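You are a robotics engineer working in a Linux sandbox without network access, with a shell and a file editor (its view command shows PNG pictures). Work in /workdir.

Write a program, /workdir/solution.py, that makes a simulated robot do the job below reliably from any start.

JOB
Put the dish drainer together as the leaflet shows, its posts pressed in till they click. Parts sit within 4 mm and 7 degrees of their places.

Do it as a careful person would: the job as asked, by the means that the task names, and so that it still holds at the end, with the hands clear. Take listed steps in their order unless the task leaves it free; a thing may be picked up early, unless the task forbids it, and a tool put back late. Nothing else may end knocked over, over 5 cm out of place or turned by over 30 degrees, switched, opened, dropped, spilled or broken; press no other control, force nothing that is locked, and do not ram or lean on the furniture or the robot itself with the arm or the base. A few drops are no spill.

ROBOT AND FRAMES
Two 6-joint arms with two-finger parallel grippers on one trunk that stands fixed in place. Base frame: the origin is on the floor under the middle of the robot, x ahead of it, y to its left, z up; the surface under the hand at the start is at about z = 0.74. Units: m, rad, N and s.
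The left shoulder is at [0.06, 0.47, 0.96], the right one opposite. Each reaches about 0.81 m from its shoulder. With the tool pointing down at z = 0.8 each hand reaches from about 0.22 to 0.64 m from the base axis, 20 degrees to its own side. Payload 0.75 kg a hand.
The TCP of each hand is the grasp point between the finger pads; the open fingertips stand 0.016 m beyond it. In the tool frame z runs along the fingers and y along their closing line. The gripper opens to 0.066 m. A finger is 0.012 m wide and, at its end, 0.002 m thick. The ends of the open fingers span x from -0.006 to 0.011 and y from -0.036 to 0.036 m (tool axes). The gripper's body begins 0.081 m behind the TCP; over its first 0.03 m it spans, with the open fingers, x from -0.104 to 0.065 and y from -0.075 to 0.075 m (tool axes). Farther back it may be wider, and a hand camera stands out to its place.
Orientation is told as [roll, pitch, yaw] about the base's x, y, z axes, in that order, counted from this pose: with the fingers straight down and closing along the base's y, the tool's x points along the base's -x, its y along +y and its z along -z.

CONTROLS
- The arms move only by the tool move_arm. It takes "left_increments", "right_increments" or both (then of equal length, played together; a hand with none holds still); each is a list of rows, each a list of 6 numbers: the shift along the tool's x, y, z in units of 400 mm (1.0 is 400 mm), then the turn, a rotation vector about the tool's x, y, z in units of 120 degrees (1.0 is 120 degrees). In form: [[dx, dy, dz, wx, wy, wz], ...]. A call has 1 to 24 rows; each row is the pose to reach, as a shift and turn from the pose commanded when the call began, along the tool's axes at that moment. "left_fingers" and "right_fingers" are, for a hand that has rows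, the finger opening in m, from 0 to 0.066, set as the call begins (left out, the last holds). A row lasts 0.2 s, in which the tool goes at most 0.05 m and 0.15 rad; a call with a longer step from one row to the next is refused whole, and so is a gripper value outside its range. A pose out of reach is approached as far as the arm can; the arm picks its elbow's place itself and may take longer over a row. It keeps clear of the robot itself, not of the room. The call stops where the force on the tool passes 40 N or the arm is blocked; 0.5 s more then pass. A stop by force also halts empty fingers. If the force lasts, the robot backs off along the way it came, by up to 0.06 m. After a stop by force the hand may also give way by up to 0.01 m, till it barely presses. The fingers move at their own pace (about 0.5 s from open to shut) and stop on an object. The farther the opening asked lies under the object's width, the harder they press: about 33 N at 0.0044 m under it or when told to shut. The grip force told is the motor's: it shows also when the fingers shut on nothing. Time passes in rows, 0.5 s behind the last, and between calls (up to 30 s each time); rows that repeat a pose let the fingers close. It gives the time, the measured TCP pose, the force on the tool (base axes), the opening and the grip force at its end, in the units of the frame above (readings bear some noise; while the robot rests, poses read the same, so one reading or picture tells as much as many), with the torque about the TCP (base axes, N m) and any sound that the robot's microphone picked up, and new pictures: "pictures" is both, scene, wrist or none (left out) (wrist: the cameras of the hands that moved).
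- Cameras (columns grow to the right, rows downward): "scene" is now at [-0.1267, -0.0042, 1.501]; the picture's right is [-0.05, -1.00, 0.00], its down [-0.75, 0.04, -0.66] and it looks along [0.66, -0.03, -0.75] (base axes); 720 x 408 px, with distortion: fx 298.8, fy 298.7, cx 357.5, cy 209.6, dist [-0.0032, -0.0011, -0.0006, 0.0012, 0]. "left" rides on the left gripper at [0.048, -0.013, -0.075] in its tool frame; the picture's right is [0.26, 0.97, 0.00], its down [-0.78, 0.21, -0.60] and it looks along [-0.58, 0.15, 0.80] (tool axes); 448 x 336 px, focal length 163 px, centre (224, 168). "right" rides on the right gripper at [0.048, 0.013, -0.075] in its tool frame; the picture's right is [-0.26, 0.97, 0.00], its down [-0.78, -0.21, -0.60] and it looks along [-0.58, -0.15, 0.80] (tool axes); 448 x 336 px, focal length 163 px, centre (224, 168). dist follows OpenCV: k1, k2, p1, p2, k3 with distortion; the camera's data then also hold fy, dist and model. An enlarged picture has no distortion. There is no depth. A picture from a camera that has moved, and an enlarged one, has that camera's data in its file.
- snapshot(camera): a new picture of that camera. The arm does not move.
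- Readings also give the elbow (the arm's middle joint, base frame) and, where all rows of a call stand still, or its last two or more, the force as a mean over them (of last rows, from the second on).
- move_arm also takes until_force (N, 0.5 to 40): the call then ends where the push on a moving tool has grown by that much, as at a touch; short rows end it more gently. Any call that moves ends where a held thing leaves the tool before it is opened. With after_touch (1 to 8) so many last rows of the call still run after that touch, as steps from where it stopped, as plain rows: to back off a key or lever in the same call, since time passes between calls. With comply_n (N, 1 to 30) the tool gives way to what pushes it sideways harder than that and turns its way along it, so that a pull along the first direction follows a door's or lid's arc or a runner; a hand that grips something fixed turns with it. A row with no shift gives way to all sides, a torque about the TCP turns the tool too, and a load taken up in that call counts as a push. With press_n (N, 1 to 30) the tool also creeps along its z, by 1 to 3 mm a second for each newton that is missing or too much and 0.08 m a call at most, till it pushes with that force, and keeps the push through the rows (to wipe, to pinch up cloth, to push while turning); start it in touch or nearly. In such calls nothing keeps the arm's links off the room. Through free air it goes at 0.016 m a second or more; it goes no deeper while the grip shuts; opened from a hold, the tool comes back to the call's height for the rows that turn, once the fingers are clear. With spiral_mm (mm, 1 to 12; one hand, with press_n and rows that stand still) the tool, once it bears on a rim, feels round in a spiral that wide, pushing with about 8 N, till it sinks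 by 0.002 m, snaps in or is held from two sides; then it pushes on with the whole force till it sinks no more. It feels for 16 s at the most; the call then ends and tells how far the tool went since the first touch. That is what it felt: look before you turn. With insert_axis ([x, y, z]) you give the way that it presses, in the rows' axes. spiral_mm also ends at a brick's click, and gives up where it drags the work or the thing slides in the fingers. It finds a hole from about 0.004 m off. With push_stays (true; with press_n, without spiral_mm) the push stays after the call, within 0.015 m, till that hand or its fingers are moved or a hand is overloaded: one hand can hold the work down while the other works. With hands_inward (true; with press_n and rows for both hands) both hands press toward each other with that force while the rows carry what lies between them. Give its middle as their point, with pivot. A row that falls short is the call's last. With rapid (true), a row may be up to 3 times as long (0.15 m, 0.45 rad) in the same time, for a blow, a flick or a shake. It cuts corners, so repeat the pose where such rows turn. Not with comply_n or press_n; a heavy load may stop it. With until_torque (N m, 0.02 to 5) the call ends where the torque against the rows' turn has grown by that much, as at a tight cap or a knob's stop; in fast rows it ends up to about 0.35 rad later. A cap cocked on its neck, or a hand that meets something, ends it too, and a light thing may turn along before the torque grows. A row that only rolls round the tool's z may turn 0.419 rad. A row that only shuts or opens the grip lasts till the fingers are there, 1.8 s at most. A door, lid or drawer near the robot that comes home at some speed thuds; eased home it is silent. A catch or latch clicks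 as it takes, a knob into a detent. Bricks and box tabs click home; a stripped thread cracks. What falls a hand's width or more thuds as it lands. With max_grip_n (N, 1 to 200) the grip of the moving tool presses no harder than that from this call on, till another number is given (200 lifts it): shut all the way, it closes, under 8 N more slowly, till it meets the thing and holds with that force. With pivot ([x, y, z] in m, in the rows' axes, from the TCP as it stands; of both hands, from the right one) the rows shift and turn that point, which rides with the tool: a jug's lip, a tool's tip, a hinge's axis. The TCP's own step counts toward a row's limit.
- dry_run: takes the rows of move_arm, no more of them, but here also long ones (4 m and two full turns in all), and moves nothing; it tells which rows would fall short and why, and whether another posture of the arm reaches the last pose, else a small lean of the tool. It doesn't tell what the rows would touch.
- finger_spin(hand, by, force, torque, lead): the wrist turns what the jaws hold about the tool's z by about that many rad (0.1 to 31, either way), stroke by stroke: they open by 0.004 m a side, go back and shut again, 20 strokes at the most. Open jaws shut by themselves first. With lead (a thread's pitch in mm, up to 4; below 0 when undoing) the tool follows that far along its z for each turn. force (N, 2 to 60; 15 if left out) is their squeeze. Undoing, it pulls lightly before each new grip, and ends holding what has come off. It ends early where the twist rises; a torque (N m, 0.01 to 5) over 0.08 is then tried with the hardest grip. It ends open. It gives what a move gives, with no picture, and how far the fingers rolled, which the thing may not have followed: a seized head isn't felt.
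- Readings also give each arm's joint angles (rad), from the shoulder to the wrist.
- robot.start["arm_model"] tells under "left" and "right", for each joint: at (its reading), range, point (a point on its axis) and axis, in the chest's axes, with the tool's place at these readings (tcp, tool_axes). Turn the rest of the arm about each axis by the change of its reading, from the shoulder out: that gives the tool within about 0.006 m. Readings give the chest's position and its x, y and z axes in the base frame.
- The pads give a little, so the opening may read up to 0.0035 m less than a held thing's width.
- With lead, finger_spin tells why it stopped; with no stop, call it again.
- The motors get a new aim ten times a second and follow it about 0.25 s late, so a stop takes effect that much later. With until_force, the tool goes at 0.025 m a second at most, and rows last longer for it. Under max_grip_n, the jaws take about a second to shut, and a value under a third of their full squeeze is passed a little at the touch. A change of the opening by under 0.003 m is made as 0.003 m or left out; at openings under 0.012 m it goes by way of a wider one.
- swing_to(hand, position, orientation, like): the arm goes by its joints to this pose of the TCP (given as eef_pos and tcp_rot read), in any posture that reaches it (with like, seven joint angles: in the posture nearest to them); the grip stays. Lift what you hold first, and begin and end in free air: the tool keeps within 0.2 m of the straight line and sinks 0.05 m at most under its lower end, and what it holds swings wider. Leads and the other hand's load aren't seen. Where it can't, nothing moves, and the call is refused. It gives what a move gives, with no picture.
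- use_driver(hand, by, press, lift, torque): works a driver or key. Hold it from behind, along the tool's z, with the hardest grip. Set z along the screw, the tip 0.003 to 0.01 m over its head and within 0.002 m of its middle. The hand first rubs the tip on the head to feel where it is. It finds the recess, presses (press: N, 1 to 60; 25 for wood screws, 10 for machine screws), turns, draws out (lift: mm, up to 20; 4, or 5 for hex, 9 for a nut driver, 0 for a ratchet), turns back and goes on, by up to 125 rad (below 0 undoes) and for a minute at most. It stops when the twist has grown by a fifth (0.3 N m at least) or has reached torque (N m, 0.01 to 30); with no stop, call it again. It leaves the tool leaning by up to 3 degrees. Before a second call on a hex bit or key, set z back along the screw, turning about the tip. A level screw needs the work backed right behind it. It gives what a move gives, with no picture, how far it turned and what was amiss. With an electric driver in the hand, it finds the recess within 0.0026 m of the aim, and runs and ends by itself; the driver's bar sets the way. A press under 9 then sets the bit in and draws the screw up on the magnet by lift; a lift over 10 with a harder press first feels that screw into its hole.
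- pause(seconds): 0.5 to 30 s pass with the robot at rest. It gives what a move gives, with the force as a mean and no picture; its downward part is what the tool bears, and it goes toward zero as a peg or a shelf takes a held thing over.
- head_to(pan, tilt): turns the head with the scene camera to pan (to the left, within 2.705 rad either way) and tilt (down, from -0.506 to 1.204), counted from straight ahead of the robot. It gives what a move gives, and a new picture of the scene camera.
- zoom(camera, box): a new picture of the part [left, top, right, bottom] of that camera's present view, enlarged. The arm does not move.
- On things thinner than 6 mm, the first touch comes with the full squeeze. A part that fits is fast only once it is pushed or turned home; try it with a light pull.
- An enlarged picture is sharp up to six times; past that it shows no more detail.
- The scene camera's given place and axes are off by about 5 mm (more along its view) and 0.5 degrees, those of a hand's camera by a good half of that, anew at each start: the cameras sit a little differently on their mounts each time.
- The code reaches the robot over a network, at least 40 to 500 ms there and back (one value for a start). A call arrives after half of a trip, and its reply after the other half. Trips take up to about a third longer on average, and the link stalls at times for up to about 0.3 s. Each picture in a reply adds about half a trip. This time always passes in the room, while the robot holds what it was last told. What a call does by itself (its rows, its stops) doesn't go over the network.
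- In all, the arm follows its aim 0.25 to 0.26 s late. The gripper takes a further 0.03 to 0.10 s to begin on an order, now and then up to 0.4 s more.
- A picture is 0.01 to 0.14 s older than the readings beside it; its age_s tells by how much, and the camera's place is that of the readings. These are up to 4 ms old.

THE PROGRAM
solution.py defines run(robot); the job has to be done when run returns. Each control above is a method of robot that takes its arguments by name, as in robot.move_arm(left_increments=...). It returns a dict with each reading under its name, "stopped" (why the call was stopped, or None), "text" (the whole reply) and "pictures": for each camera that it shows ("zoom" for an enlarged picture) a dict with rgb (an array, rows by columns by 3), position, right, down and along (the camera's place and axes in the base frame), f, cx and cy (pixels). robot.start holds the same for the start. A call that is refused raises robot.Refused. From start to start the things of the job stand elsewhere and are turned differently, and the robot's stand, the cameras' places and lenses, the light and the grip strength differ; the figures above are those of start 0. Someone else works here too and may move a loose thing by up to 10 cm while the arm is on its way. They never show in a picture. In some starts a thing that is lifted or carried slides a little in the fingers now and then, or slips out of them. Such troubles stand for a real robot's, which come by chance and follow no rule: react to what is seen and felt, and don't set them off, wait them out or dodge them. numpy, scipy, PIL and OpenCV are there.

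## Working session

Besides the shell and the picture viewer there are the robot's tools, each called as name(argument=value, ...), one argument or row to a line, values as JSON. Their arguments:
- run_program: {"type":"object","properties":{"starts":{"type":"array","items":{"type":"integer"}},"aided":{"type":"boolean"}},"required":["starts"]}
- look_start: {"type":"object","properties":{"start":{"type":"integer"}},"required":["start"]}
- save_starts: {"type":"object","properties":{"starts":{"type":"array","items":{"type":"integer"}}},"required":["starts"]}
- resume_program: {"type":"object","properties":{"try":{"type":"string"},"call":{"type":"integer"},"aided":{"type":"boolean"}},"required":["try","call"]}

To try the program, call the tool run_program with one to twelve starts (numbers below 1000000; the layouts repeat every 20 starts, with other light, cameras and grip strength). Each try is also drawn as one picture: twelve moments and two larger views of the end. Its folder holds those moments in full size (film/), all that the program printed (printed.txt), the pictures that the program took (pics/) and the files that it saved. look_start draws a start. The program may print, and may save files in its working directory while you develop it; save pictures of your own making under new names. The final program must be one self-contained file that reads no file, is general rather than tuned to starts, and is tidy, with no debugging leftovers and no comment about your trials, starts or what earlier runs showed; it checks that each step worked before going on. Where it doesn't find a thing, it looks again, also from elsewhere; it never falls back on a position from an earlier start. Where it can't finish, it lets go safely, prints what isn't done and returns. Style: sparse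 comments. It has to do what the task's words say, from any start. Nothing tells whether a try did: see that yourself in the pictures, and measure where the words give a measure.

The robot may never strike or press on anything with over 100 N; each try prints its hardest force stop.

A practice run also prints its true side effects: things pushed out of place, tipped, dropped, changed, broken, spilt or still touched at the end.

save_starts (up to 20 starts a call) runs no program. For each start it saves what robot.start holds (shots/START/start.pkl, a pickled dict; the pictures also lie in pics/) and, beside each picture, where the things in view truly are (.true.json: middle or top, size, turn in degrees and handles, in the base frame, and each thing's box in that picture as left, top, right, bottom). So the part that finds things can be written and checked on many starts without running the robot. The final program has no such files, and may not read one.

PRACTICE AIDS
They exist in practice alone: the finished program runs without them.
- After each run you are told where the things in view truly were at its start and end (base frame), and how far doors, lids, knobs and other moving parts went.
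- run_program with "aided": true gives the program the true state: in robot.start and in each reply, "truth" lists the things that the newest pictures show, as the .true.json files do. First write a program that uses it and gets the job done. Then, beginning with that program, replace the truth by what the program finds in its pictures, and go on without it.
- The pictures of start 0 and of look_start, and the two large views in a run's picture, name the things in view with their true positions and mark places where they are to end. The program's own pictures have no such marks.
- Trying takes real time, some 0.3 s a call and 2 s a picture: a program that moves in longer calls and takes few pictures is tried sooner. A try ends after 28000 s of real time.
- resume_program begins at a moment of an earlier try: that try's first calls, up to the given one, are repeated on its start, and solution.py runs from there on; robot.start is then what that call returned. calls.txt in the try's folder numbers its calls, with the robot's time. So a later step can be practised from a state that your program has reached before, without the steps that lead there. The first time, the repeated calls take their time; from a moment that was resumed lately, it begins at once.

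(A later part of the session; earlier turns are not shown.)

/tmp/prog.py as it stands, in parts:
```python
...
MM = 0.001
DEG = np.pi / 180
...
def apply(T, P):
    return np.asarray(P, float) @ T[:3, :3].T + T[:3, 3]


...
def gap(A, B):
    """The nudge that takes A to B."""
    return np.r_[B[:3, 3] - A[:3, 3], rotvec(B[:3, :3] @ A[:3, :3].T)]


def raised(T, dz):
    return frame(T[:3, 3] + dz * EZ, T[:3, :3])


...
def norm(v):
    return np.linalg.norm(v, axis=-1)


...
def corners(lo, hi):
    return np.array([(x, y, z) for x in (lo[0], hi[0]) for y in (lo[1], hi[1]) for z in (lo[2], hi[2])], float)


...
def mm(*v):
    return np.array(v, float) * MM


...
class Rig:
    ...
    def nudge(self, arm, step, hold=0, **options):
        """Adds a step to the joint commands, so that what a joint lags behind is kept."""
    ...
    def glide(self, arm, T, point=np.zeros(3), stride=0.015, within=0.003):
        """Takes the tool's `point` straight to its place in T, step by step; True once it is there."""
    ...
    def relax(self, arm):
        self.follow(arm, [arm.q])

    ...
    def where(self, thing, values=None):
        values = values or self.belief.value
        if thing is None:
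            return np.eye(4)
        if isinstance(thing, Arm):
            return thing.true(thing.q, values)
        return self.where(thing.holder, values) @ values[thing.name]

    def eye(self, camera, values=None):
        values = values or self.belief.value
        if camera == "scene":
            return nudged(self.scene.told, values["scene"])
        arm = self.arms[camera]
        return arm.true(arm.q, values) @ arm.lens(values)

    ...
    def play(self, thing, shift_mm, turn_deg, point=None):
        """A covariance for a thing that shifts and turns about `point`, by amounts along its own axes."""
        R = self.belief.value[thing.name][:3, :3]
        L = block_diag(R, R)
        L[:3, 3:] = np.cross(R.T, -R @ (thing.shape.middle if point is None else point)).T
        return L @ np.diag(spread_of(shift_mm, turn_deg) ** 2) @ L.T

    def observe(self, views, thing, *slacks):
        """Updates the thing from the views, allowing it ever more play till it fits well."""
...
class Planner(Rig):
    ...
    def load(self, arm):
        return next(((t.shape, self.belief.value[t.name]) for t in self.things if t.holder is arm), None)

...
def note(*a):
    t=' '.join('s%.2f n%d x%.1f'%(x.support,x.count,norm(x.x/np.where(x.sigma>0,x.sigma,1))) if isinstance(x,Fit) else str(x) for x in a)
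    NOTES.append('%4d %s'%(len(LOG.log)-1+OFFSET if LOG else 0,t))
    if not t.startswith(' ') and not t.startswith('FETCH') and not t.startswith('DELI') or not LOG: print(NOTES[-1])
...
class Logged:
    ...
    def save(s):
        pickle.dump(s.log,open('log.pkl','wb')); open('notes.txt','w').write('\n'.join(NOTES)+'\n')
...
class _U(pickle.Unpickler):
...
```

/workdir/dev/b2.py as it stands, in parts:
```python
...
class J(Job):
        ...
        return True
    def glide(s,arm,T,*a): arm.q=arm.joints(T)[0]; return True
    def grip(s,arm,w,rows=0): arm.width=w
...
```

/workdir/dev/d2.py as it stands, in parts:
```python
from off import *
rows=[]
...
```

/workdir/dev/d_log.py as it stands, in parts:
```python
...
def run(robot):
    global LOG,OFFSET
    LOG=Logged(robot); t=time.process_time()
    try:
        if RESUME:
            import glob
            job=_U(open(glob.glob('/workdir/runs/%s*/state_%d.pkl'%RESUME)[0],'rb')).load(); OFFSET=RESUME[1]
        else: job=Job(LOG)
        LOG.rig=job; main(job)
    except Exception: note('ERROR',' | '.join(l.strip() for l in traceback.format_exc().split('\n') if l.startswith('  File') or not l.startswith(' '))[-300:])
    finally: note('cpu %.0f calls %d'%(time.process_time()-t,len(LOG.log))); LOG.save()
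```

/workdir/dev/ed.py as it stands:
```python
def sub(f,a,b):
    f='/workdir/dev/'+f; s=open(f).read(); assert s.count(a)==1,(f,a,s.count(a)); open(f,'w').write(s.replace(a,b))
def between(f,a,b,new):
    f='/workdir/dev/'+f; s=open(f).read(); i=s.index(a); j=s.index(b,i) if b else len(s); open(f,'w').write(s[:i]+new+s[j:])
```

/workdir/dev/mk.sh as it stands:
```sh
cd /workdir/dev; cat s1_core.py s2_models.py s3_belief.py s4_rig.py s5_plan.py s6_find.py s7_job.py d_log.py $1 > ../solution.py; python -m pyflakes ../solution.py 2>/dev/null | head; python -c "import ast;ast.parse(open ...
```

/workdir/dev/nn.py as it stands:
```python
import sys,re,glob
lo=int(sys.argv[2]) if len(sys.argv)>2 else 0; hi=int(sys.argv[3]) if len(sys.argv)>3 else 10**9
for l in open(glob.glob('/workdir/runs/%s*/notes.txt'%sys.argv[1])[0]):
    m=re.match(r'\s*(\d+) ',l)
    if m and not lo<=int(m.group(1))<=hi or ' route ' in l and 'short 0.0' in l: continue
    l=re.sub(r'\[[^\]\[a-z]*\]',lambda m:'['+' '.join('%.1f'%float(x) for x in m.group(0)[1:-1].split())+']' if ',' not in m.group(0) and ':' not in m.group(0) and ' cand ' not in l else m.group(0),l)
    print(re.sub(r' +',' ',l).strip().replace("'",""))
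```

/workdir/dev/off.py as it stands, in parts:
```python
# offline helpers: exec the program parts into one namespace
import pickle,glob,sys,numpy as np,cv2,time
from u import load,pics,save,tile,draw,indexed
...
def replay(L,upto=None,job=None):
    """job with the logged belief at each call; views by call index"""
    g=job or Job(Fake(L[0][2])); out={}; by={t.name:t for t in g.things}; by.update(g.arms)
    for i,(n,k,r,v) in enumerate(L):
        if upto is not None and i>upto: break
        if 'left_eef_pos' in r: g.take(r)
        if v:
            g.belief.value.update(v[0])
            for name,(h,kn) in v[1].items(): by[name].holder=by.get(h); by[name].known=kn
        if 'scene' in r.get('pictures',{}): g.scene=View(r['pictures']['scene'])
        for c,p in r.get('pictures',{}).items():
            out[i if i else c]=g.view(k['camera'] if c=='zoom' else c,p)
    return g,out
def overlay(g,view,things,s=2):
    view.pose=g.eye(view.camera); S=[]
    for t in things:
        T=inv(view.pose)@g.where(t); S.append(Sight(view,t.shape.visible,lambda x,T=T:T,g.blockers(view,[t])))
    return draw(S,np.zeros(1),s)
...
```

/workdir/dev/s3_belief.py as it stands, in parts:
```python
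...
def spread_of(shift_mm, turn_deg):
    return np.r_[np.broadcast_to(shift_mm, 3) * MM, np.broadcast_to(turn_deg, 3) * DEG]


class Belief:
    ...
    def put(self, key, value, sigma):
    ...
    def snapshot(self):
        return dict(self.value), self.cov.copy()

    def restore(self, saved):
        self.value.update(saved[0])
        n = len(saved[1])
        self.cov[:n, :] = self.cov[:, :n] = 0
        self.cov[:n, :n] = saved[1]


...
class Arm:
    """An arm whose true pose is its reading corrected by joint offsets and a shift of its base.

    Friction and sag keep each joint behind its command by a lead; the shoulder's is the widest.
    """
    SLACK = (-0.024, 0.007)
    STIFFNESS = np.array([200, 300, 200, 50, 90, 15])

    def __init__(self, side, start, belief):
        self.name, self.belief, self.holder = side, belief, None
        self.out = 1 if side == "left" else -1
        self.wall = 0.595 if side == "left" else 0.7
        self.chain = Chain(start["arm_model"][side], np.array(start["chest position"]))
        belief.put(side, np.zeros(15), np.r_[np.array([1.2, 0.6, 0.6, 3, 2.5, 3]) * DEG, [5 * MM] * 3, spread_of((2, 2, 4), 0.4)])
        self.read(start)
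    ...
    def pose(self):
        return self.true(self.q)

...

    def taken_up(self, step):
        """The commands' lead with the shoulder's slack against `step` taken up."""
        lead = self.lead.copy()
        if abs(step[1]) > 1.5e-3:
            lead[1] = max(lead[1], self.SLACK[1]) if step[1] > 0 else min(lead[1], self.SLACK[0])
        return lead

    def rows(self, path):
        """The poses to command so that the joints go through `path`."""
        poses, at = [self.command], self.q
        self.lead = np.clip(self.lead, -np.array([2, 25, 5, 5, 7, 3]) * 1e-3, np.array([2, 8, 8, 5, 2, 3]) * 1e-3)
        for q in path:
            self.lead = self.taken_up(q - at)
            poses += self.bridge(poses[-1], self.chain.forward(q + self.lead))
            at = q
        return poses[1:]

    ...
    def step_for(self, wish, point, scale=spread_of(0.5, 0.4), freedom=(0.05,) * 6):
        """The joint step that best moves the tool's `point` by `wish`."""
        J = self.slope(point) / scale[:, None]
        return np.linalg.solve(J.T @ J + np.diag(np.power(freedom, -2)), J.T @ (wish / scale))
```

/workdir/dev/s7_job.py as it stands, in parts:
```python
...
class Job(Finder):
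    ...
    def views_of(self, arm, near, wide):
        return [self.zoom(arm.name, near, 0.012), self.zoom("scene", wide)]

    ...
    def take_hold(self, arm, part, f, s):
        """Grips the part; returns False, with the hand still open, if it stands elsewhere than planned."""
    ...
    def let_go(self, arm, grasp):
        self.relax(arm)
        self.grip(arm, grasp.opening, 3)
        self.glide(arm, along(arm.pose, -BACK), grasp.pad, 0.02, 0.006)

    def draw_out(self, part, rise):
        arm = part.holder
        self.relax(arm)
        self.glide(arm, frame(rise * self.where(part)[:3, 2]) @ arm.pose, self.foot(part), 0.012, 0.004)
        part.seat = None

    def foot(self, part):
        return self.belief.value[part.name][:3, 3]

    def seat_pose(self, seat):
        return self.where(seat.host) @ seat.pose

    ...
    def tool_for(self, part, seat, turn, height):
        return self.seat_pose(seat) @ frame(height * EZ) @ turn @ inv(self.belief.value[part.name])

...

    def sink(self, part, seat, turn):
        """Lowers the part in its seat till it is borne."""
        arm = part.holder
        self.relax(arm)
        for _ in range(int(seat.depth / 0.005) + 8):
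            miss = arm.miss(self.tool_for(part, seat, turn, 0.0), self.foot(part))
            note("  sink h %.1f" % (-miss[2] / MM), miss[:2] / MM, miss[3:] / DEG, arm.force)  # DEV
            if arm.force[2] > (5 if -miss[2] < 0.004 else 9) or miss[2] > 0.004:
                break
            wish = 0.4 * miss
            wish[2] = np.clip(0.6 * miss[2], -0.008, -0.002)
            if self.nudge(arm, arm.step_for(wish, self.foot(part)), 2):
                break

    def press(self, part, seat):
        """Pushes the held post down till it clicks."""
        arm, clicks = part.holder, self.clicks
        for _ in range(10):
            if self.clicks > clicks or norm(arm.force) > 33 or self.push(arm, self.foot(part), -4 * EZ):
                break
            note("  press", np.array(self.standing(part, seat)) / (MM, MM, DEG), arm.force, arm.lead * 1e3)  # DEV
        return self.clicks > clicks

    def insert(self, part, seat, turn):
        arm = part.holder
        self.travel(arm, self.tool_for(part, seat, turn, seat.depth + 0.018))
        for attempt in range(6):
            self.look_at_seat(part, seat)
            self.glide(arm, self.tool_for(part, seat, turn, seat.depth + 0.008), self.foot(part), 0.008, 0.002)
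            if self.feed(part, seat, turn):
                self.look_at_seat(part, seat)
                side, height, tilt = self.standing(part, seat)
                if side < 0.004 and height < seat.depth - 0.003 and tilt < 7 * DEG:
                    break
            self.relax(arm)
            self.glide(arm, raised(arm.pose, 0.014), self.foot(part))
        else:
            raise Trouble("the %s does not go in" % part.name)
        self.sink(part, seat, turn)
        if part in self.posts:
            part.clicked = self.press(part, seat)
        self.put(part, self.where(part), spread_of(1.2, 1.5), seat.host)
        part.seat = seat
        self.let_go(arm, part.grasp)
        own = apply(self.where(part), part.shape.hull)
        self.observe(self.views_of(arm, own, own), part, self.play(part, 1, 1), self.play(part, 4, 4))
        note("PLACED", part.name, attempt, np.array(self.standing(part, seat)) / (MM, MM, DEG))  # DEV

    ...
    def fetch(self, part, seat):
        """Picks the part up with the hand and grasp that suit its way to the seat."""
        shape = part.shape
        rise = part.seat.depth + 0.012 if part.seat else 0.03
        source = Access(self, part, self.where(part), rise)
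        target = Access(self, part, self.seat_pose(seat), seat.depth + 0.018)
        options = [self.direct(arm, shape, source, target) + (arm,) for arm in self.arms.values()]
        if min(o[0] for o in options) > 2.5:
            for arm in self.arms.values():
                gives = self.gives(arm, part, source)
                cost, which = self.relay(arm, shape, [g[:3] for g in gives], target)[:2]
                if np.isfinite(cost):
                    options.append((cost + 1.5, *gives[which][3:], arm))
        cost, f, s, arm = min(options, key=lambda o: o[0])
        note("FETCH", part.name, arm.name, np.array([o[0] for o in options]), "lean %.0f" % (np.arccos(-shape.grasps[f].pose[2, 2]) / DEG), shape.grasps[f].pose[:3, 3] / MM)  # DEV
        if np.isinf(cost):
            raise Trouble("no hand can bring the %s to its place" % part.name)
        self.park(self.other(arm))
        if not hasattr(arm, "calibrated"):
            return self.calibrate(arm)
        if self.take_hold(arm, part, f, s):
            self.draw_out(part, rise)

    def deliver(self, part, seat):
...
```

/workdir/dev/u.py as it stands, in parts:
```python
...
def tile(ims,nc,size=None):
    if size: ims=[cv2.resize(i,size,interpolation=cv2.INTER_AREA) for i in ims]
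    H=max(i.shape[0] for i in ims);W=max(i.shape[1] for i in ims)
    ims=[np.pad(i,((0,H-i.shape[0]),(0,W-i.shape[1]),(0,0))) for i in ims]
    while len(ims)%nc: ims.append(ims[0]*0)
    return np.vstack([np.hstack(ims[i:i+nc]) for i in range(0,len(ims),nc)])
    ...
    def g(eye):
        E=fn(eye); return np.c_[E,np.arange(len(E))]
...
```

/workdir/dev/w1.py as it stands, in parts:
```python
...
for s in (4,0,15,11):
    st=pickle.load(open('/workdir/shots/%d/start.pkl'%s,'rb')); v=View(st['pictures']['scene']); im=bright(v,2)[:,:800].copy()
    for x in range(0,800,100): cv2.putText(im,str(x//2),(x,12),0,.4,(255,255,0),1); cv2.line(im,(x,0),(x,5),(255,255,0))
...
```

```bash
cd /workdir/dev; python - <<'E'
from ed import *
sub('s3_belief.py','''    Friction and sag keep each joint behind its command by a lead; the shoulder's is the widest.
    """
    SLACK = (-0.024, 0.007)
''','''    Friction and sag keep each joint behind its command by a lead, which lies outside SLACK while it moves.
    """
    SLACK = {1: (-0.024, 0.007), 2: (-0.003, 0.002), 4: (-0.002, 0.002)}
''')
between('s3_belief.py','    def taken_up','    def rows','''    def taken_up(self, step):
        """The commands' lead with the slack against `step` taken up."""
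        lead = self.lead.copy()
        for j, (down, up) in self.SLACK.items():
            if abs(step[j]) > (1.5e-3 if j == 1 else 2.5e-3):
                lead[j] = max(lead[j], up) if step[j] > 0 else min(lead[j], down)
        return lead

''')
between('s7_job.py','    def draw_out','    def foot','''    def comes_along(self, arm, seat):
        """Whether the seat's host has been lifted off the table."""
        host, saved, before = seat.host, self.belief.snapshot(), self.seat_pose(seat)
        views = self.views_of(arm, apply(before, corners(mm(-70, -70, 0), mm(70, 70, 25))), apply(self.where(host), host.shape.hull))
        seen = self.observe(views, host, self.play(host, (2, 2, 6), (2, 2, 1), seat.pose[:3, 3]))
        moved = gap(before, self.seat_pose(seat))
        note("  host moved", moved[:3] / MM, moved[3:] / DEG)  # DEV
        self.belief.restore(saved)
        return not seen or moved[2] > 2.5 * MM

    def draw_out(self, part):
        """Lifts the part out of its seat in short steps; False if it binds there."""
        arm, seat, foot = part.holder, part.seat, self.foot(part)
        self.relax(arm)
        start, axis = arm.pose, self.seat_pose(seat)[:3, 2]
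        drag, checks = 5.5, [0.012, seat.depth + 0.006]
        for _ in range(30):
            miss = arm.miss(start, foot)
            height = -miss[:3] @ axis
            note("  draw h %.1f" % (height / MM), miss[:2] / MM, miss[3:] / DEG, arm.force, arm.lead * 1e3)  # DEV
            if height > checks[0] or (-arm.force[2] > drag and height > 0.005):
                if self.comes_along(arm, seat):
                    break
                drag, checks = max(drag, 1 - arm.force[2]), [h for h in checks if h > height]
                if not checks:
                    part.seat = None
                    return True
            wish = 0.6 * miss
            wish[:3] += axis * (0.6 * height + 0.004)
            if self.nudge(arm, arm.step_for(wish, foot), 2):
                break
        self.sink(part, start)
        self.put(part, self.seat_pose(seat), spread_of(1, 1.5), seat.host)
        self.let_go(arm, part.grasp)
        return False

''')
between('s7_job.py','    def sink','    def press','''    def sink(self, part, T):
        """Lowers the held part till it is borne, which should be with the tool at T."""
        arm = part.holder
        self.relax(arm)
        for _ in range(int(norm(arm.miss(T, self.foot(part))[:3]) / 0.005) + 8):
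            miss = arm.miss(T, self.foot(part))
            note("  sink h %.1f" % (-miss[2] / MM), miss[:2] / MM, miss[3:] / DEG, arm.force)  # DEV
            if arm.force[2] > (5 if -miss[2] < 0.004 else 9) or miss[2] > 0.003:
                break
            wish = 0.4 * miss
            wish[2] = np.clip(0.6 * miss[2], -0.008, -0.002)
            if self.nudge(arm, arm.step_for(wish, self.foot(part)), 2):
                break

''')
sub('s7_job.py','self.sink(part, seat, turn)','self.sink(part, self.tool_for(part, seat, turn, 0.0))')
sub('s7_job.py','''        if self.take_hold(arm, part, f, s):
            self.draw_out(part, rise)
''','''        if self.take_hold(arm, part, f, s) and (part.seat is None or self.draw_out(part)):
            self.glide(arm, raised(arm.pose, 0.012), self.foot(part), 0.012, 0.004)
''')
E
cat > r1.py <<'E'
RESUME=('020',179)
E
sh mk.sh r1.py
```

```text
(no output)
```

resume_program(
  try="020_start14",
  call=179,
)

```text
start 14: the program ran to its end; ended at 992 s after 506 calls; force stops 0; side effects: drainer post is still touched; drainer post does not stay where it was left; picture: runs/021_start14/film.png
truly, at the start (base frame, m): drainer base middle [0.43, 0.015, 0.753], turned -90.0 degrees; plate hoop middle [0.393, 0.427, 0.794], turned -97.0 degrees; plate hoop middle [0.389, 0.391, 0.794], turned -97.0 degrees; plate hoop middle [0.384, 0.355, 0.794], turned -97.0 degrees; plate hoop middle [0.38, 0.319, 0.794], turned -97.0 degrees; plate hoop middle [0.376, 0.284, 0.794], turned -97.0 degrees; plate hoop middle [0.371, 0.248, 0.794], turned -97.0 degrees; teal cutlery cup middle [0.324, -0.407, 0.79], turned -102.0 degrees; cup divider middle [0.399, -0.217, 0.8], turned -89.0 degrees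; cup divider middle [0.347, -0.218, 0.8], turned -89.0 degrees; yellow sponge dish middle [0.43, -0.308, 0.763], turned 8.0 degrees; teal glass post middle [0.504, -0.218, 0.807], turned -89.0 degrees; teal glass post middle [0.505, -0.274, 0.807], turned -89.0 degrees; teal glass post middle [0.506, -0.33, 0.807], turned -89.0 degrees; teal glass post middle [0.507, -0.386, 0.807], turned -89.0 degrees; hoop board middle [0.382, 0.337, 0.758], turned -97.0 degrees
truly, at the end (base frame, m): drainer base middle [0.43, 0.017, 0.753], turned -90.0 degrees; plate hoop middle [0.397, 0.16, 0.792], turned 90.0 degrees; plate hoop middle [0.397, 0.13, 0.792], turned -90.0 degrees; plate hoop middle [0.397, 0.1, 0.792], turned 90.0 degrees; plate hoop middle [0.397, 0.07, 0.792], turned 90.0 degrees; plate hoop middle [0.397, 0.042, 0.792], turned 90.0 degrees; plate hoop middle [0.397, 0.01, 0.792], turned 90.0 degrees; teal cutlery cup middle [0.398, -0.107, 0.788], turned 90.0 degrees; cup divider middle [0.415, -0.107, 0.802], turned -90.0 degrees; cup divider middle [0.38, -0.107, 0.802], turned 90.0 degrees; yellow sponge dish middle [0.398, -0.039, 0.761], turned 90.0 degrees; teal glass post middle [0.504, -0.024, 0.806], turned -49.0 degrees; teal glass post middle [0.503, 0.06, 0.806], turned 33.0 degrees; teal glass post middle [0.504, -0.112, 0.844], turned 90.0 degrees; teal glass post middle [0.505, -0.387, 0.807], turned -89.0 degrees; hoop board middle [0.384, 0.335, 0.758], turned -97.0 degrees
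 233 PLACED hoop 4 0 [ 0.33 -0.84  0.37]
 287 PLACED hoop 5 0 [ 0.6  -0.08  2.43]
 344 PLACED hoop 6 0 [ 0.8  -0.46  0.28]
 385 PLACED sponge dish 0 [1.16 0.   0.23]
 425 PLACED cutlery cup 0 [0.54 0.04 0.27]
 485 PLACED divider 2 0 [0.32 1.31 0.37]
 542 PLACED divider 1 0 [0.42 1.41 0.47]
 597 PLACED post 1 0 [ 15.84 -19.5    3.25]
 656 PLACED post 2 0 [ 33.52 -44.93   6.87]
 685 ERROR lution.py", line 1870, in run | File "solution.py", line 1850, in main | File "solution.py", line 1819, in assemble | File "solution.py", line 1798, in deliver | File "solution.py", line 1730, in insert | File "solution.py", line 1665, in look_at_seat | <run_path>.Trouble: the base has been moved | 
 685 cpu 34 calls 507
```

```bash
cd /workdir; python dev/nn.py 021 179 235 | cut -c1-170; echo; python dev/nn.py 021 542 690 | cut -c1-190
```

```text
179 FETCH hoop 4 left [0.16 inf] lean 10 [0.0 44.1 79.9]
182 see hoop board [scene] 0 s0.75 n338 x1.8
182 see hoop 4 [left, scene] 0 s0.74 n204 x0.9
189 grip 4.6 [-1.5 0.6 -0.1] [0.1 0.2 0.2]
190 draw h 0.0 [0.0 0.0] [0.0 0.0 0.0] [1.5 0.9 4.8] [1.0 7.2 5.8 -3.8 -2.0 1.8]
191 draw h 3.0 [0.2 1.4] [0.1 0.1 -0.0] [1.7 0.2 -3.8] [-1.2 -24.7 -5.0 -6.1 6.9 0.7]
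192 draw h 6.7 [1.1 1.4] [0.1 -0.0 -0.1] [-0.1 0.1 -3.1] [-2.5 -24.3 -7.4 -8.4 8.0 -0.0]
193 draw h 11.3 [0.5 1.8] [0.3 0.1 0.0] [0.7 -0.2 -3.3] [-3.5 -21.0 -9.6 -11.5 10.3 1.2]
194 draw h 15.4 [1.1 0.5] [0.1 -0.0 0.1] [0.0 -0.4 -3.4] [-4.6 -23.3 -11.3 -10.6 9.4 2.0]
196 see hoop board [left, scene] 0 s0.68 n448 x1.1
196 host moved [1.1 -0.3 -1.7] [0.0 -0.0 -0.0]
197 draw h 20.0 [1.0 -0.1] [-0.1 -0.0 0.2] [-0.5 -0.3 -3.4] [-5.3 -21.9 -12.7 -9.1 8.0 2.5]
198 draw h 24.9 [0.1 -1.3] [-0.0 -0.1 0.1] [-0.4 -0.7 -3.5] [-2.4 -24.5 -9.1 -8.8 2.4 5.8]
199 draw h 29.1 [-1.3 -1.1] [0.0 0.1 0.2] [0.3 -0.6 -3.1] [-0.4 -24.9 -6.6 -8.2 2.9 9.5]
200 draw h 32.7 [-1.3 -0.2] [0.1 0.1 -0.1] [-0.2 -0.3 -3.5] [0.8 -26.8 -4.7 -9.8 3.8 9.3]
202 see hoop board [left, scene] 0 s0.68 n452 x1.3
202 host moved [1.2 -0.4 -1.7] [-0.0 0.0 -0.0]
208 see base [left, scene, right] 0 s0.71 n695 x1.3
208 see hoop 4 [left, scene, right] 0 s0.81 n207 x2.0
208 standing [2.1 40.6 1.4]
210 feed over 8.1 off 1.4 [1.2 -0.6] [-0.2 -0.4 -0.0] [0.4 -0.2 1.4] [2.1 9.4 8.7 1.7 -12.2 -1.4]
211 feed over 5.3 off 1.6 [1.4 -0.9] [-0.3 -0.5 -0.0] [0.2 0.4 0.9] [2.4 6.3 9.7 -0.5 -14.3 0.4]
212 feed over 1.5 off 1.0 [-0.2 0.7] [-0.1 -0.1 0.3] [0.1 -0.5 1.1] [2.0 2.8 6.2 3.3 -1.5 2.0]
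213 feed over -0.7 off 1.0 [0.6 -0.7] [-0.1 -0.1 0.1] [1.1 -0.8 0.9] [2.1 10.0 -1.8 4.0 3.9 -1.1]
214 feed over -2.1 off 1.1 [0.7 -0.7] [-0.2 -0.1 0.2] [-1.9 3.0 1.4] [0.6 8.9 0.1 6.4 -6.4 -1.1]
215 feed over -2.4 off 1.1 [0.1 1.0] [0.2 0.0 0.1] [0.5 0.4 1.6] [0.7 10.9 0.3 4.2 -3.2 0.1]
216 feed over -3.0 off 0.6 [-0.4 0.4] [0.1 0.2 -0.1] [0.6 0.8 1.9] [-0.1 12.1 1.0 7.9 -4.9 -5.0]
217 feed over -4.8 off 1.0 [-0.6 0.8] [0.1 0.2 0.1] [0.9 0.8 1.1] [0.1 11.6 0.4 7.9 -1.4 -3.7]
220 see base [left, scene, right] 0 s0.67 n622 x1.2
220 see hoop 4 [left, scene, right] 0 s0.81 n175 x0.9
220 standing [0.9 13.3 0.5]
221 sink h 12.6 [-0.7 0.6] [-0.2 0.4 -0.1] [-0.7 2.5 -0.1]
222 sink h 7.1 [-0.6 0.7] [-0.2 0.4 -0.1] [1.2 -0.7 1.4]
223 sink h 3.5 [-0.6 0.3] [-0.1 0.4 -0.1] [1.3 -1.1 1.4]
224 sink h 1.0 [-0.4 -0.1] [-0.1 0.2 -0.2] [0.8 -0.5 1.1]
225 sink h -0.6 [-0.3 -0.3] [-0.2 0.2 -0.1] [-0.0 0.6 4.2]
226 sink h -0.6 [-0.4 0.4] [-0.1 0.2 0.3] [-0.9 2.6 5.1]
233 see hoop 4 [left, scene] 0 s0.76 n147 x0.5
233 PLACED hoop 4 0 [0.3 -0.8 0.4]
233 FETCH hoop 5 left [0.89 inf] lean 10 [0.0 44.1 79.9]

542 see divider 1 [right, scene] 0 s0.97 n90 x0.7
542 PLACED divider 1 0 [0.4 1.4 0.5]
542 FETCH post 1 right [ inf 0.23] lean 20 [4.2 0.0 86.7]
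547 see post board [scene] 0 s0.69 n250 x0.7
547 see post 1 [right, scene] 0 s0.84 n79 x1.3
554 grip 13.0 [-1.0 -0.3 -1.4] [-0.3 0.2 0.3]
555 draw h 0.0 [0.0 0.0] [0.0 0.0 0.0] [-1.3 -2.2 2.5] [-1.9 6.2 6.2 -4.4 -2.3 0.7]
556 draw h -0.2 [2.5 1.2] [0.1 -0.5 0.2] [1.6 1.0 -2.3] [-1.2 -28.9 0.9 -7.5 4.3 -1.0]
557 draw h 1.8 [1.5 0.2] [0.2 -0.5 -0.3] [-0.2 -0.3 -3.0] [-1.2 -35.4 2.2 -12.2 1.0 10.2]
558 draw h 6.0 [0.6 0.6] [0.3 -0.1 0.2] [0.5 0.7 -3.1] [-3.1 -36.1 3.8 -5.1 -2.4 -1.3]
559 draw h 11.4 [0.4 1.1] [0.3 0.0 0.3] [0.2 0.0 -2.5] [-3.9 -32.8 3.2 -0.6 -2.5 -6.8]
560 draw h 15.9 [0.4 -0.7] [-0.1 0.0 -0.2] [-0.7 -0.1 -3.2] [-3.6 -31.1 -3.8 -6.8 4.6 2.9]
562 see post board [right, scene] 0 s0.70 n282 x1.6
562 host moved [0.6 -0.8 -1.1] [-0.2 0.3 0.0]
563 draw h 20.5 [-0.6 -1.3] [-0.1 0.1 -0.1] [-1.0 -0.6 -3.0] [-4.5 -31.9 -0.8 -6.9 4.9 2.8]
564 draw h 24.9 [-0.9 -1.0] [-0.1 0.1 -0.1] [0.4 0.7 -2.8] [-4.3 -32.5 -0.8 -7.7 5.2 4.6]
566 see post board [right, scene] 0 s0.68 n283 x1.5
566 host moved [0.8 -1.0 -1.5] [-0.2 0.3 -0.0]
571 see base [right, scene, left] 0 s0.72 n479 x1.3
571 see post 1 [right, scene, left] 0 s0.65 n106 x0.3
571 standing [2.1 29.3 0.1]
572 feed over 6.5 off 1.4 [-1.4 0.3] [-0.0 -0.1 0.2] [1.6 0.9 1.7] [2.8 2.9 15.0 -3.3 -3.3 1.1]
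573 feed over 0.1 off 2.1 [1.4 1.5] [0.5 -0.6 -0.1] [-2.0 -2.5 0.4] [0.9 0.1 14.2 -1.8 -6.5 4.8]
574 feed over -1.9 off 0.9 [0.8 0.5] [0.5 -0.5 -0.1] [-2.8 -3.0 0.6] [0.3 -5.3 17.5 -0.9 -5.9 3.6]
575 feed over -5.3 off 0.7 [0.7 0.1] [0.5 -0.5 -0.2] [1.4 1.4 1.6] [0.1 3.5 17.7 -1.7 -3.7 5.3]
578 see base [right, scene, left] 0 s0.71 n459 x1.3
578 see post 1 [right, scene, left] 0 s0.53 n100 x0.7
578 see post 1 [right, scene, left] 1 s0.59 n104 x0.7
578 see post 1 [right, scene, left] 2 s0.60 n104 x0.9
578 standing [1.0 10.8 0.5]
579 sink h 9.0 [0.8 -0.6] [0.1 -0.7 0.1] [-6.3 -6.2 0.6]
580 sink h 2.1 [-0.4 -2.1] [-0.1 -0.5 0.0] [-0.0 -0.4 5.5]
581 press [2.0 1.9 0.5] [0.9 0.8 9.3] [0.2 8.8 38.5 -2.9 -11.2 4.8]
582 TEXT None [heard: snap]
582 press [0.8 0.7 0.5] [-0.1 -1.1 16.0] [0.7 16.9 42.6 1.6 -7.8 2.6]
583 press [0.6 0.8 0.5] [3.9 3.3 18.5] [0.8 26.6 47.8 3.3 -4.1 2.6]
584 press [0.3 0.9 0.5] [2.7 1.8 20.3] [1.1 35.6 54.3 4.9 -2.3 1.9]
585 press [0.1 0.8 0.5] [8.4 7.3 23.6] [0.9 45.8 57.8 6.7 2.4 1.5]
586 press [0.7 -0.1 0.6] [7.6 6.8 22.2] [1.1 53.7 63.6 7.8 5.2 1.8]
587 press [4.8 -5.4 1.1] [13.9 14.4 22.6] [0.2 63.8 51.0 9.6 16.8 0.2]
588 press [5.6 -6.5 1.4] [10.3 9.9 22.3] [0.5 70.3 59.0 9.9 16.6 1.3]
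589 press [11.6 -14.0 2.5] [7.7 7.4 23.1] [-0.8 71.8 57.5 7.9 14.7 1.9]
590 press [15.8 -19.5 3.2] [8.5 8.5 23.6] [-1.9 76.4 55.2 8.8 16.7 2.3]
597 see post 1 [right, scene] 0 s0.11 n64 x2.7
597 see post 1 [right, scene] 1 s0.26 n62 x1.7
597 PLACED post 1 0 [15.8 -19.5 3.2]
597 FETCH post 2 right [ inf 0.79] lean 40 [-0.3 0.0 89.0]
602 see post board [scene] 0 s0.70 n261 x1.1
602 see post 2 [right, scene] 0 s0.80 n94 x1.7
609 grip 12.7 [0.8 -1.1 -0.0] [-0.0 -0.1 0.2]
610 draw h 0.0 [0.0 0.0] [0.0 0.0 0.0] [-2.3 -1.8 2.4] [-2.1 6.6 6.9 -4.2 -2.9 4.1]
611 draw h -0.2 [0.6 -0.2] [-0.0 -0.1 0.2] [4.4 3.4 -2.0] [-2.1 -32.3 7.9 -6.4 5.4 -1.5]
612 draw h 4.2 [0.4 -0.4] [-0.1 -0.1 0.1] [4.0 3.6 -2.3] [-1.7 -30.5 7.2 -8.5 6.0 -1.0]
613 draw h 5.7 [1.1 0.5] [0.1 -0.2 0.1] [1.5 1.1 -2.9] [-1.8 -34.7 5.4 -8.4 7.2 -2.7]
614 draw h 8.8 [1.9 0.8] [0.2 -0.3 0.2] [-0.2 0.1 -3.1] [-2.1 -36.9 5.5 -10.1 3.1 -2.5]
615 draw h 13.6 [1.2 0.7] [0.2 -0.3 -0.0] [1.8 1.4 -2.3] [-2.2 -36.8 7.5 -10.2 -1.1 2.2]
617 see post board [right, scene] 0 s0.73 n314 x1.6
617 host moved [0.8 -2.0 -2.6] [-0.3 0.3 -0.2]
618 draw h 17.3 [0.9 0.5] [0.1 -0.1 -0.0] [1.2 1.3 -2.2] [-2.9 -36.0 4.4 -9.2 3.3 -0.2]
619 draw h 23.1 [-1.2 -0.9] [-0.2 0.3 0.1] [0.0 0.2 -2.5] [-2.7 -33.0 -0.8 -9.4 5.1 -2.7]
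621 see post board [right, scene] 0 s0.72 n313 x1.7
621 host moved [0.9 -2.0 -2.8] [-0.3 0.3 -0.2]
627 see base [right, scene, left] 0 s0.68 n527 x1.5
627 see post 2 [right, scene, left] 0 s0.66 n100 x1.0
627 standing [1.4 35.3 0.9]
628 feed over 9.9 off 0.6 [0.6 0.3] [0.6 -0.1 -0.1] [1.5 2.3 2.4] [-5.7 1.5 15.3 7.1 -10.0 -1.1]
629 feed over 5.5 off 0.3 [0.2 0.2] [0.6 -0.1 -0.2] [0.6 0.8 1.2] [-4.7 2.1 14.8 4.0 -5.3 0.6]
630 feed over 0.0 off 2.2 [2.0 0.9] [0.7 -0.8 -0.1] [-3.0 -3.1 1.4] [-3.7 1.3 16.2 -5.8 -9.8 4.4]
631 feed over -0.3 off 1.8 [0.2 1.8] [0.9 -0.3 -0.3] [0.3 0.4 1.6] [-3.1 0.4 16.1 -0.5 -10.7 5.6]
632 feed over -4.1 off 1.0 [0.2 0.9] [0.8 -0.3 -0.1] [-0.8 -0.5 1.5] [-4.0 2.8 15.6 3.8 -6.9 -0.2]
633 feed over -7.6 off 2.1 [1.6 1.4] [0.8 -0.8 -0.2] [-0.9 -1.6 1.4] [-2.5 4.7 15.7 -6.7 -11.4 7.8]
636 see base [right, scene, left] 0 s0.67 n498 x1.4
636 see post 2 [right, scene, left] 0 s0.52 n87 x1.1
636 see post 2 [right, scene, left] 1 s0.54 n86 x0.6
636 see post 2 [right, scene, left] 2 s0.54 n85 x0.5
636 standing [1.8 6.5 0.8]
637 sink h 5.5 [1.9 0.7] [0.0 -0.8 -0.1] [-4.3 -4.4 0.8]
638 sink h 1.9 [1.4 0.9] [0.3 -0.6 -0.2] [-1.8 -1.8 2.4]
639 sink h 2.0 [0.2 -0.2] [0.1 -0.3 -0.2] [-4.1 -3.5 4.7]
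640 sink h 1.9 [-0.3 -0.7] [-0.0 -0.2 -0.2] [-3.9 -4.1 5.8]
641 press [2.7 2.1 0.4] [-1.7 -1.9 9.6] [-3.7 16.9 28.1 8.3 -4.0 -9.2]
642 press [3.0 1.9 0.5] [2.8 3.3 15.5] [-3.2 26.5 34.3 7.8 5.8 -6.1]
643 press [2.0 1.9 0.3] [1.6 2.2 17.4] [-2.4 37.2 41.6 3.7 7.6 1.3]
644 TEXT None [heard: snap]
644 press [0.4 0.5 0.2] [7.3 7.7 20.6] [-1.2 51.8 36.2 -1.0 18.2 4.9]
645 press [0.5 0.6 0.3] [10.7 13.0 23.9] [-2.0 62.5 41.6 7.1 25.5 -7.3]
646 press [4.8 -5.2 0.7] [11.1 12.7 21.9] [-1.9 71.1 36.9 6.5 32.1 -5.0]
647 press [8.6 -9.7 1.2] [9.5 11.0 21.9] [-1.7 81.1 31.7 6.1 40.3 -1.1]
648 press [14.0 -17.6 2.6] [3.3 4.5 23.7] [-4.7 79.6 43.4 12.3 27.9 -10.8]
649 TEXT stopped in row 3 (right hand): the held thing left the tool; the commanded pose is now the measured one []
656 see post 2 [right, scene] 0 s0.27 n29 x1.8
656 see post 2 [right, scene] 1 s0.13 n34 x0.9
656 PLACED post 2 0 [33.5 -44.9 6.9]
656 FETCH post 3 right [ inf 0.04] lean 10 [2.3 0.0 88.5]
661 see post board [scene] 0 s0.71 n264 x2.0
661 see post 3 [right, scene] 0 s0.73 n111 x1.1
668 grip 13.0 [0.0 -0.5 -0.6] [0.1 -0.2 0.2]
669 draw h 0.0 [0.0 0.0] [0.0 0.0 0.0] [-1.6 -1.3 5.7] [4.9 7.5 9.0 -10.0 -7.7 5.0]
670 draw h 1.1 [1.1 -0.1] [0.1 -0.2 -0.0] [1.4 -0.1 -3.2] [4.0 -28.5 -5.9 -10.2 5.9 4.8]
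671 draw h 5.5 [0.5 -1.3] [-0.3 0.0 0.0] [0.7 -0.4 -3.0] [4.8 -25.5 -9.2 -15.7 9.9 7.3]
672 draw h 9.7 [0.2 -0.3] [-0.2 0.1 -0.1] [-0.6 0.4 -2.6] [5.7 -23.5 -11.8 -16.6 12.2 9.9]
673 draw h 15.1 [0.8 0.0] [-0.2 0.1 -0.1] [-0.2 0.4 -2.1] [6.2 -17.9 -17.5 -17.5 13.6 11.5]
675 see post board [right, scene] 0 s0.70 n399 x1.7
675 host moved [-0.3 0.9 -0.8] [-0.4 0.6 -0.0]
676 draw h 21.1 [-0.2 -0.2] [-0.2 0.1 -0.1] [-0.8 -0.4 -2.9] [6.7 -22.9 -12.2 -18.6 7.6 13.3]
677 draw h 24.7 [-0.7 -0.1] [-0.2 0.1 0.1] [-0.7 0.2 -2.6] [7.8 -25.6 -10.7 -19.9 8.7 13.6]
679 see post board [right, scene] 0 s0.69 n384 x1.3
679 host moved [0.2 -0.4 -1.2] [-0.3 0.3 0.1]
685 see base [right, scene, left] 0 s0.47 n329 x2.4
685 see base [right, scene, left] 1 s0.50 n330 x1.2
685 ERROR lution.py", line 1870, in run | File "solution.py", line 1850, in main | File "solution.py", line 1819, in assemble | File "solution.py", line 1798, in deliver | File "solution.py"
685 cpu 34 calls 507
```

View /workdir/runs/021_start14/film.png

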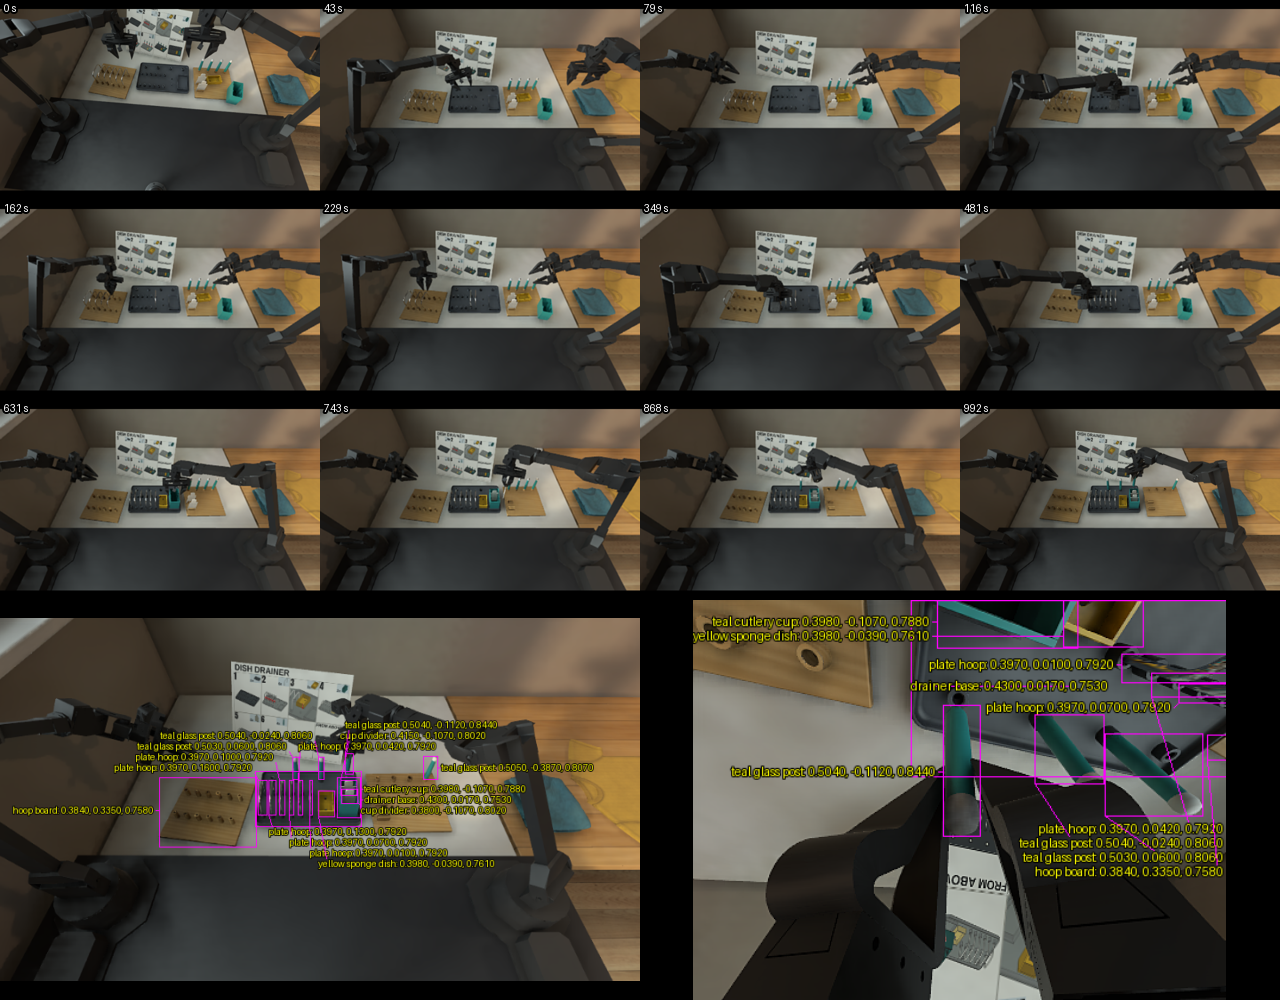

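```bash
cd /workdir/dev; cat > v4.py <<'E'
# v4.py run thing idx... : overlays, with resumed-run offsets handled
from off import *
L=load(sys.argv[1]); off=int(open(glob.glob('/workdir/runs/%s*/notes.txt'%sys.argv[1])[0]).readline().split()[0]) if 'left' not in L[0][2].get('pictures',{}) else 0
if off:
    st=int(glob.glob('/workdir/runs/%s*'%sys.argv[1])[0].split('start')[-1]); L[0]=('start',{},pickle.load(open('/workdir/shots/%d/start.pkl'%(st%20),'rb')),None)
    f=sorted(glob.glob('/workdir/runs/%s*/state_*.pkl'%sys.argv[1]))[0]
names=sys.argv[2].split(','); ims=[]
for a in sys.argv[3:]:
    i=int(a)-off; g,V=replay(L,i,_U(open(f,'rb')).load() if off else None) if not off else replay(L[:1]*0+[('x',{},{},None)]+L[1:],i,_U(open(f,'rb')).load())
    j=next((k for k in range(i+1,len(L)) if L[k][0]!='zoom'),len(L)-1); g.belief.value.update(L[j][3][0])
    by={t.name:t for t in g.things}; by.update(g.arms)
    for name,(h,kn) in L[j][3][1].items(): by[name].holder=by.get(h); by[name].known=kn
    ts=[by[n] for n in names]; v=V[i]; v.pose=g.eye(v.camera)
    s=2; im=overlay(g,v,ts,s); k=min(1,800/im.shape[1]); ims.append(cv2.resize(im,None,fx=k,fy=k,interpolation=cv2.INTER_AREA))
save('v',tile(ims,2))
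E
sed -i 's/^import pickle,glob/import pickle,glob/' off.py; echo 'from off import _U' > /tmp/x; sed -i 's/^from off import \*/from off import *\nfrom off import _U/' v4.py; python v4.py 021 "base,post 3" 683 684 685 576
```

```text
(no output)
```

View /workdir/pics/v.png

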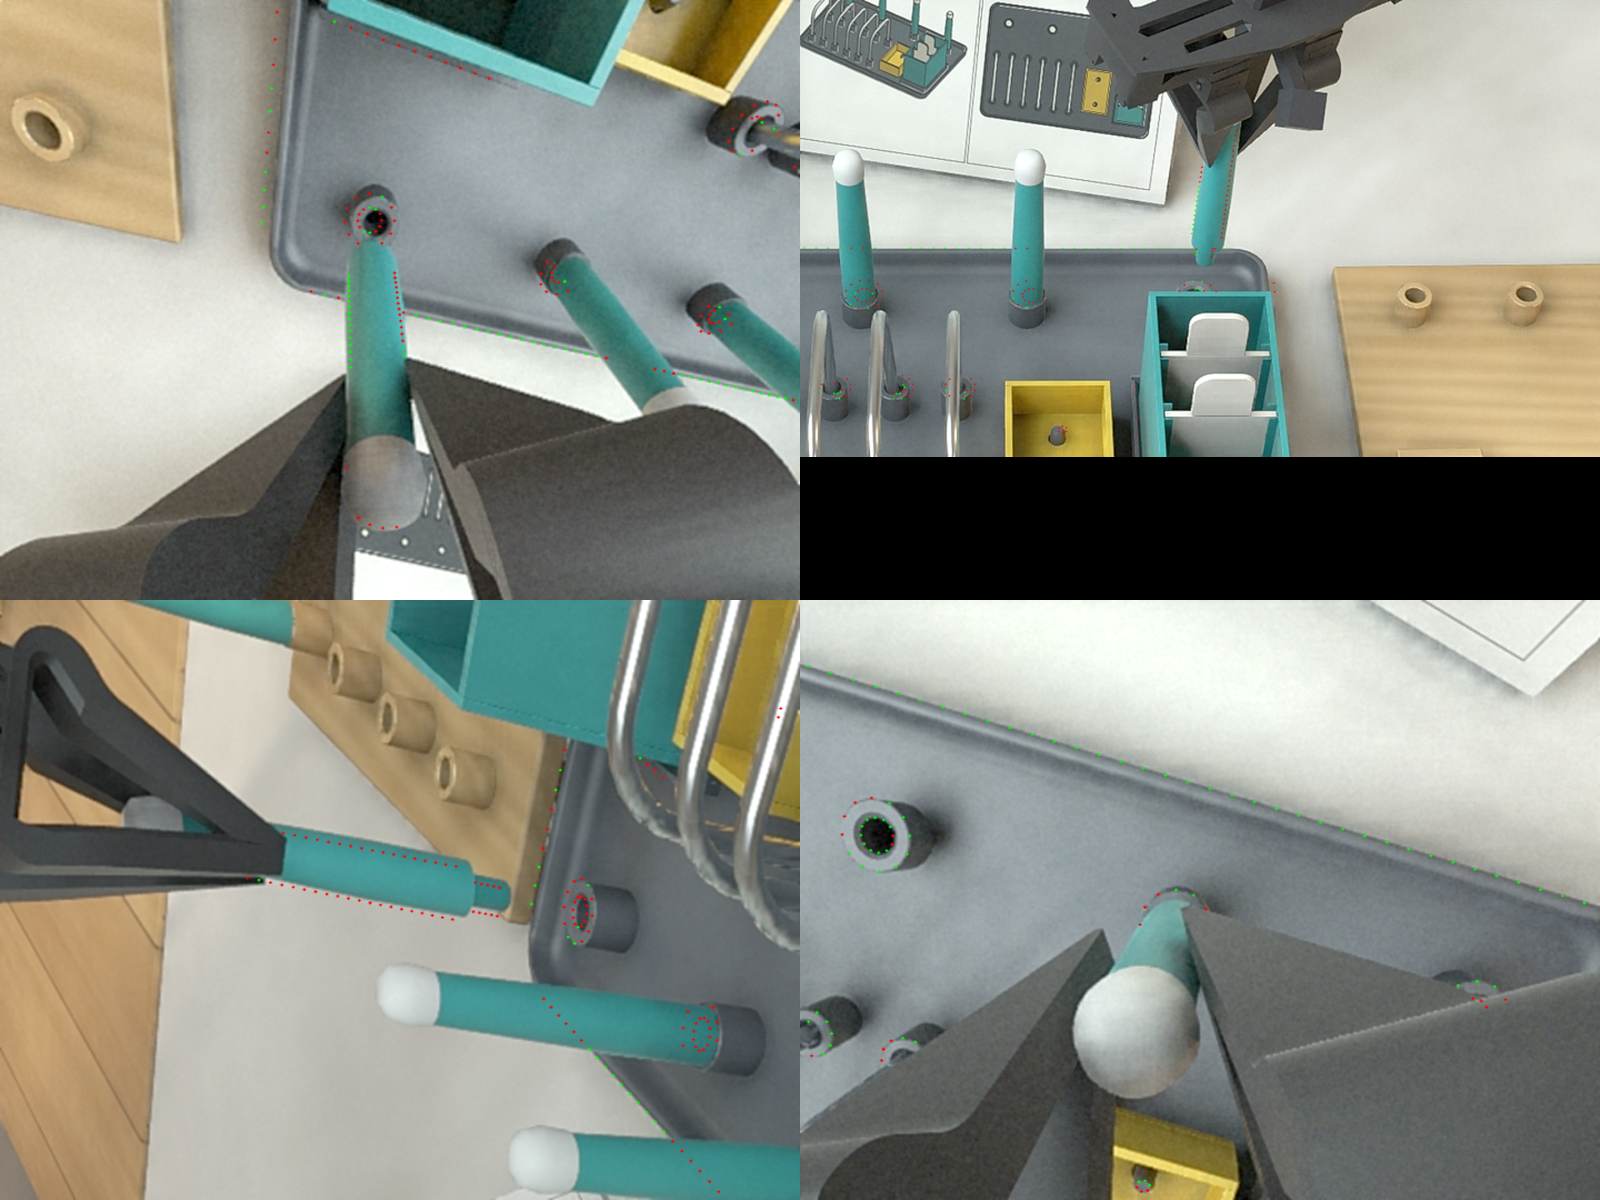

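```bash
cd /workdir/dev; sed -i 's/    def glide(s,arm,T,\*a)/    def draw_out(s,part):\n        arm=part.holder; arm.q=arm.joints(raised(arm.pose,part.seat.depth+.006))[0]; part.seat=None; return True\n    def glide(s,arm,T,*a)/' b2.py; (python b2.py 0 1 2 3 4 5 6 7 8 9 > /tmp/a.txt & python b2.py 10 11 12 13 14 15 16 17 18 19 > /tmp/b.txt; wait); cat /tmp/a.txt /tmp/b.txt | sed 's/h:[LR][0-9]* //g'; python - <<'E'
import cv2,glob,numpy as np
ims=[cv2.imread(glob.glob('/workdir/shots/%d/pics/*scene.png'%n)[0]) for n in (7,9,5,16)]
ims=[(255*(i/np.percentile(i,99.5)).clip(0,1)**.65).astype('uint8') for i in ims]
cv2.imwrite('/workdir/pics/v.png',np.vstack([np.hstack(ims[:2]),np.hstack(ims[2:])]))
E
```

```text
0  s:R12w c:R12 d:R20 d:R10 p:R40 !!no hand can bring the post 2 to its place 3s
1  s:R0w c:R0 d:R0 d:R0 p:R20 p:R40 p:R10 p:R70>L40 6s
2  s:R0w c:R0 d:R0 d:R0 p:R30 p:R20 p:R50 p:R0 5s
3  s:R0w c:R0 d:R0 d:R0 p:R10 p:R30 p:R0 p:R40 5s
4  s:R0w c:R0 d:R10 d:R0 p:R30 !!no hand can bring the post 2 to its place 4s
5  s:R12w c:R12 d:R20 d:R10 p:R30 p:R40 !!no hand can bring the post 3 to its place 4s
6  s:R0w c:R0 d:R0 d:R0 p:R30 p:R10 p:R50 p:R0 5s
7  !!no hand can bring the sponge dish to its place 2s
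8  s:R0w c:R0 d:R0 d:R0 p:R20 p:R40 p:R10 p:R70>L40 6s
9  s:R24w c:R24 d:R30 d:L50 p:R40 p:R20 p:R10 p:R0 3s
10  s:R12w c:R0 d:R20 d:R10 p:R40 !!no hand can bring the post 2 to its place 3s
11  s:R0w c:R0 d:R0 d:R0 p:R10 p:R30 p:R0 p:R50 6s
12  s:R0w c:R0 d:R0 d:R0 p:R20 p:R40 p:R10 p:R70>L40 5s
13  s:R0w c:R0 d:R0 d:R0 p:R20 p:R40 p:R10 p:R70>L40 6s
14  s:R12w c:R0 d:R0 d:R0 p:R20 p:R40 p:R10 p:R70>L40 5s
15  s:R0w c:R0 d:R10 d:R0 p:R30 !!no hand can bring the post 2 to its place 4s
16  s:R12w c:R0 d:R10 d:R0 p:R20 p:R30 p:R70>L40 p:R70>L40 6s
17  s:R0w c:R0 d:R0 d:R0 p:R20 p:R40 p:R10 p:R70>L40 5s
18  s:R12w c:R0 d:R0 d:R0 p:R10 p:R30 p:R70>L40 p:R0 6s
19  s:R0w c:R0 d:R10 d:R0 p:R30 !!no hand can bring the post 2 to its place 3s
```

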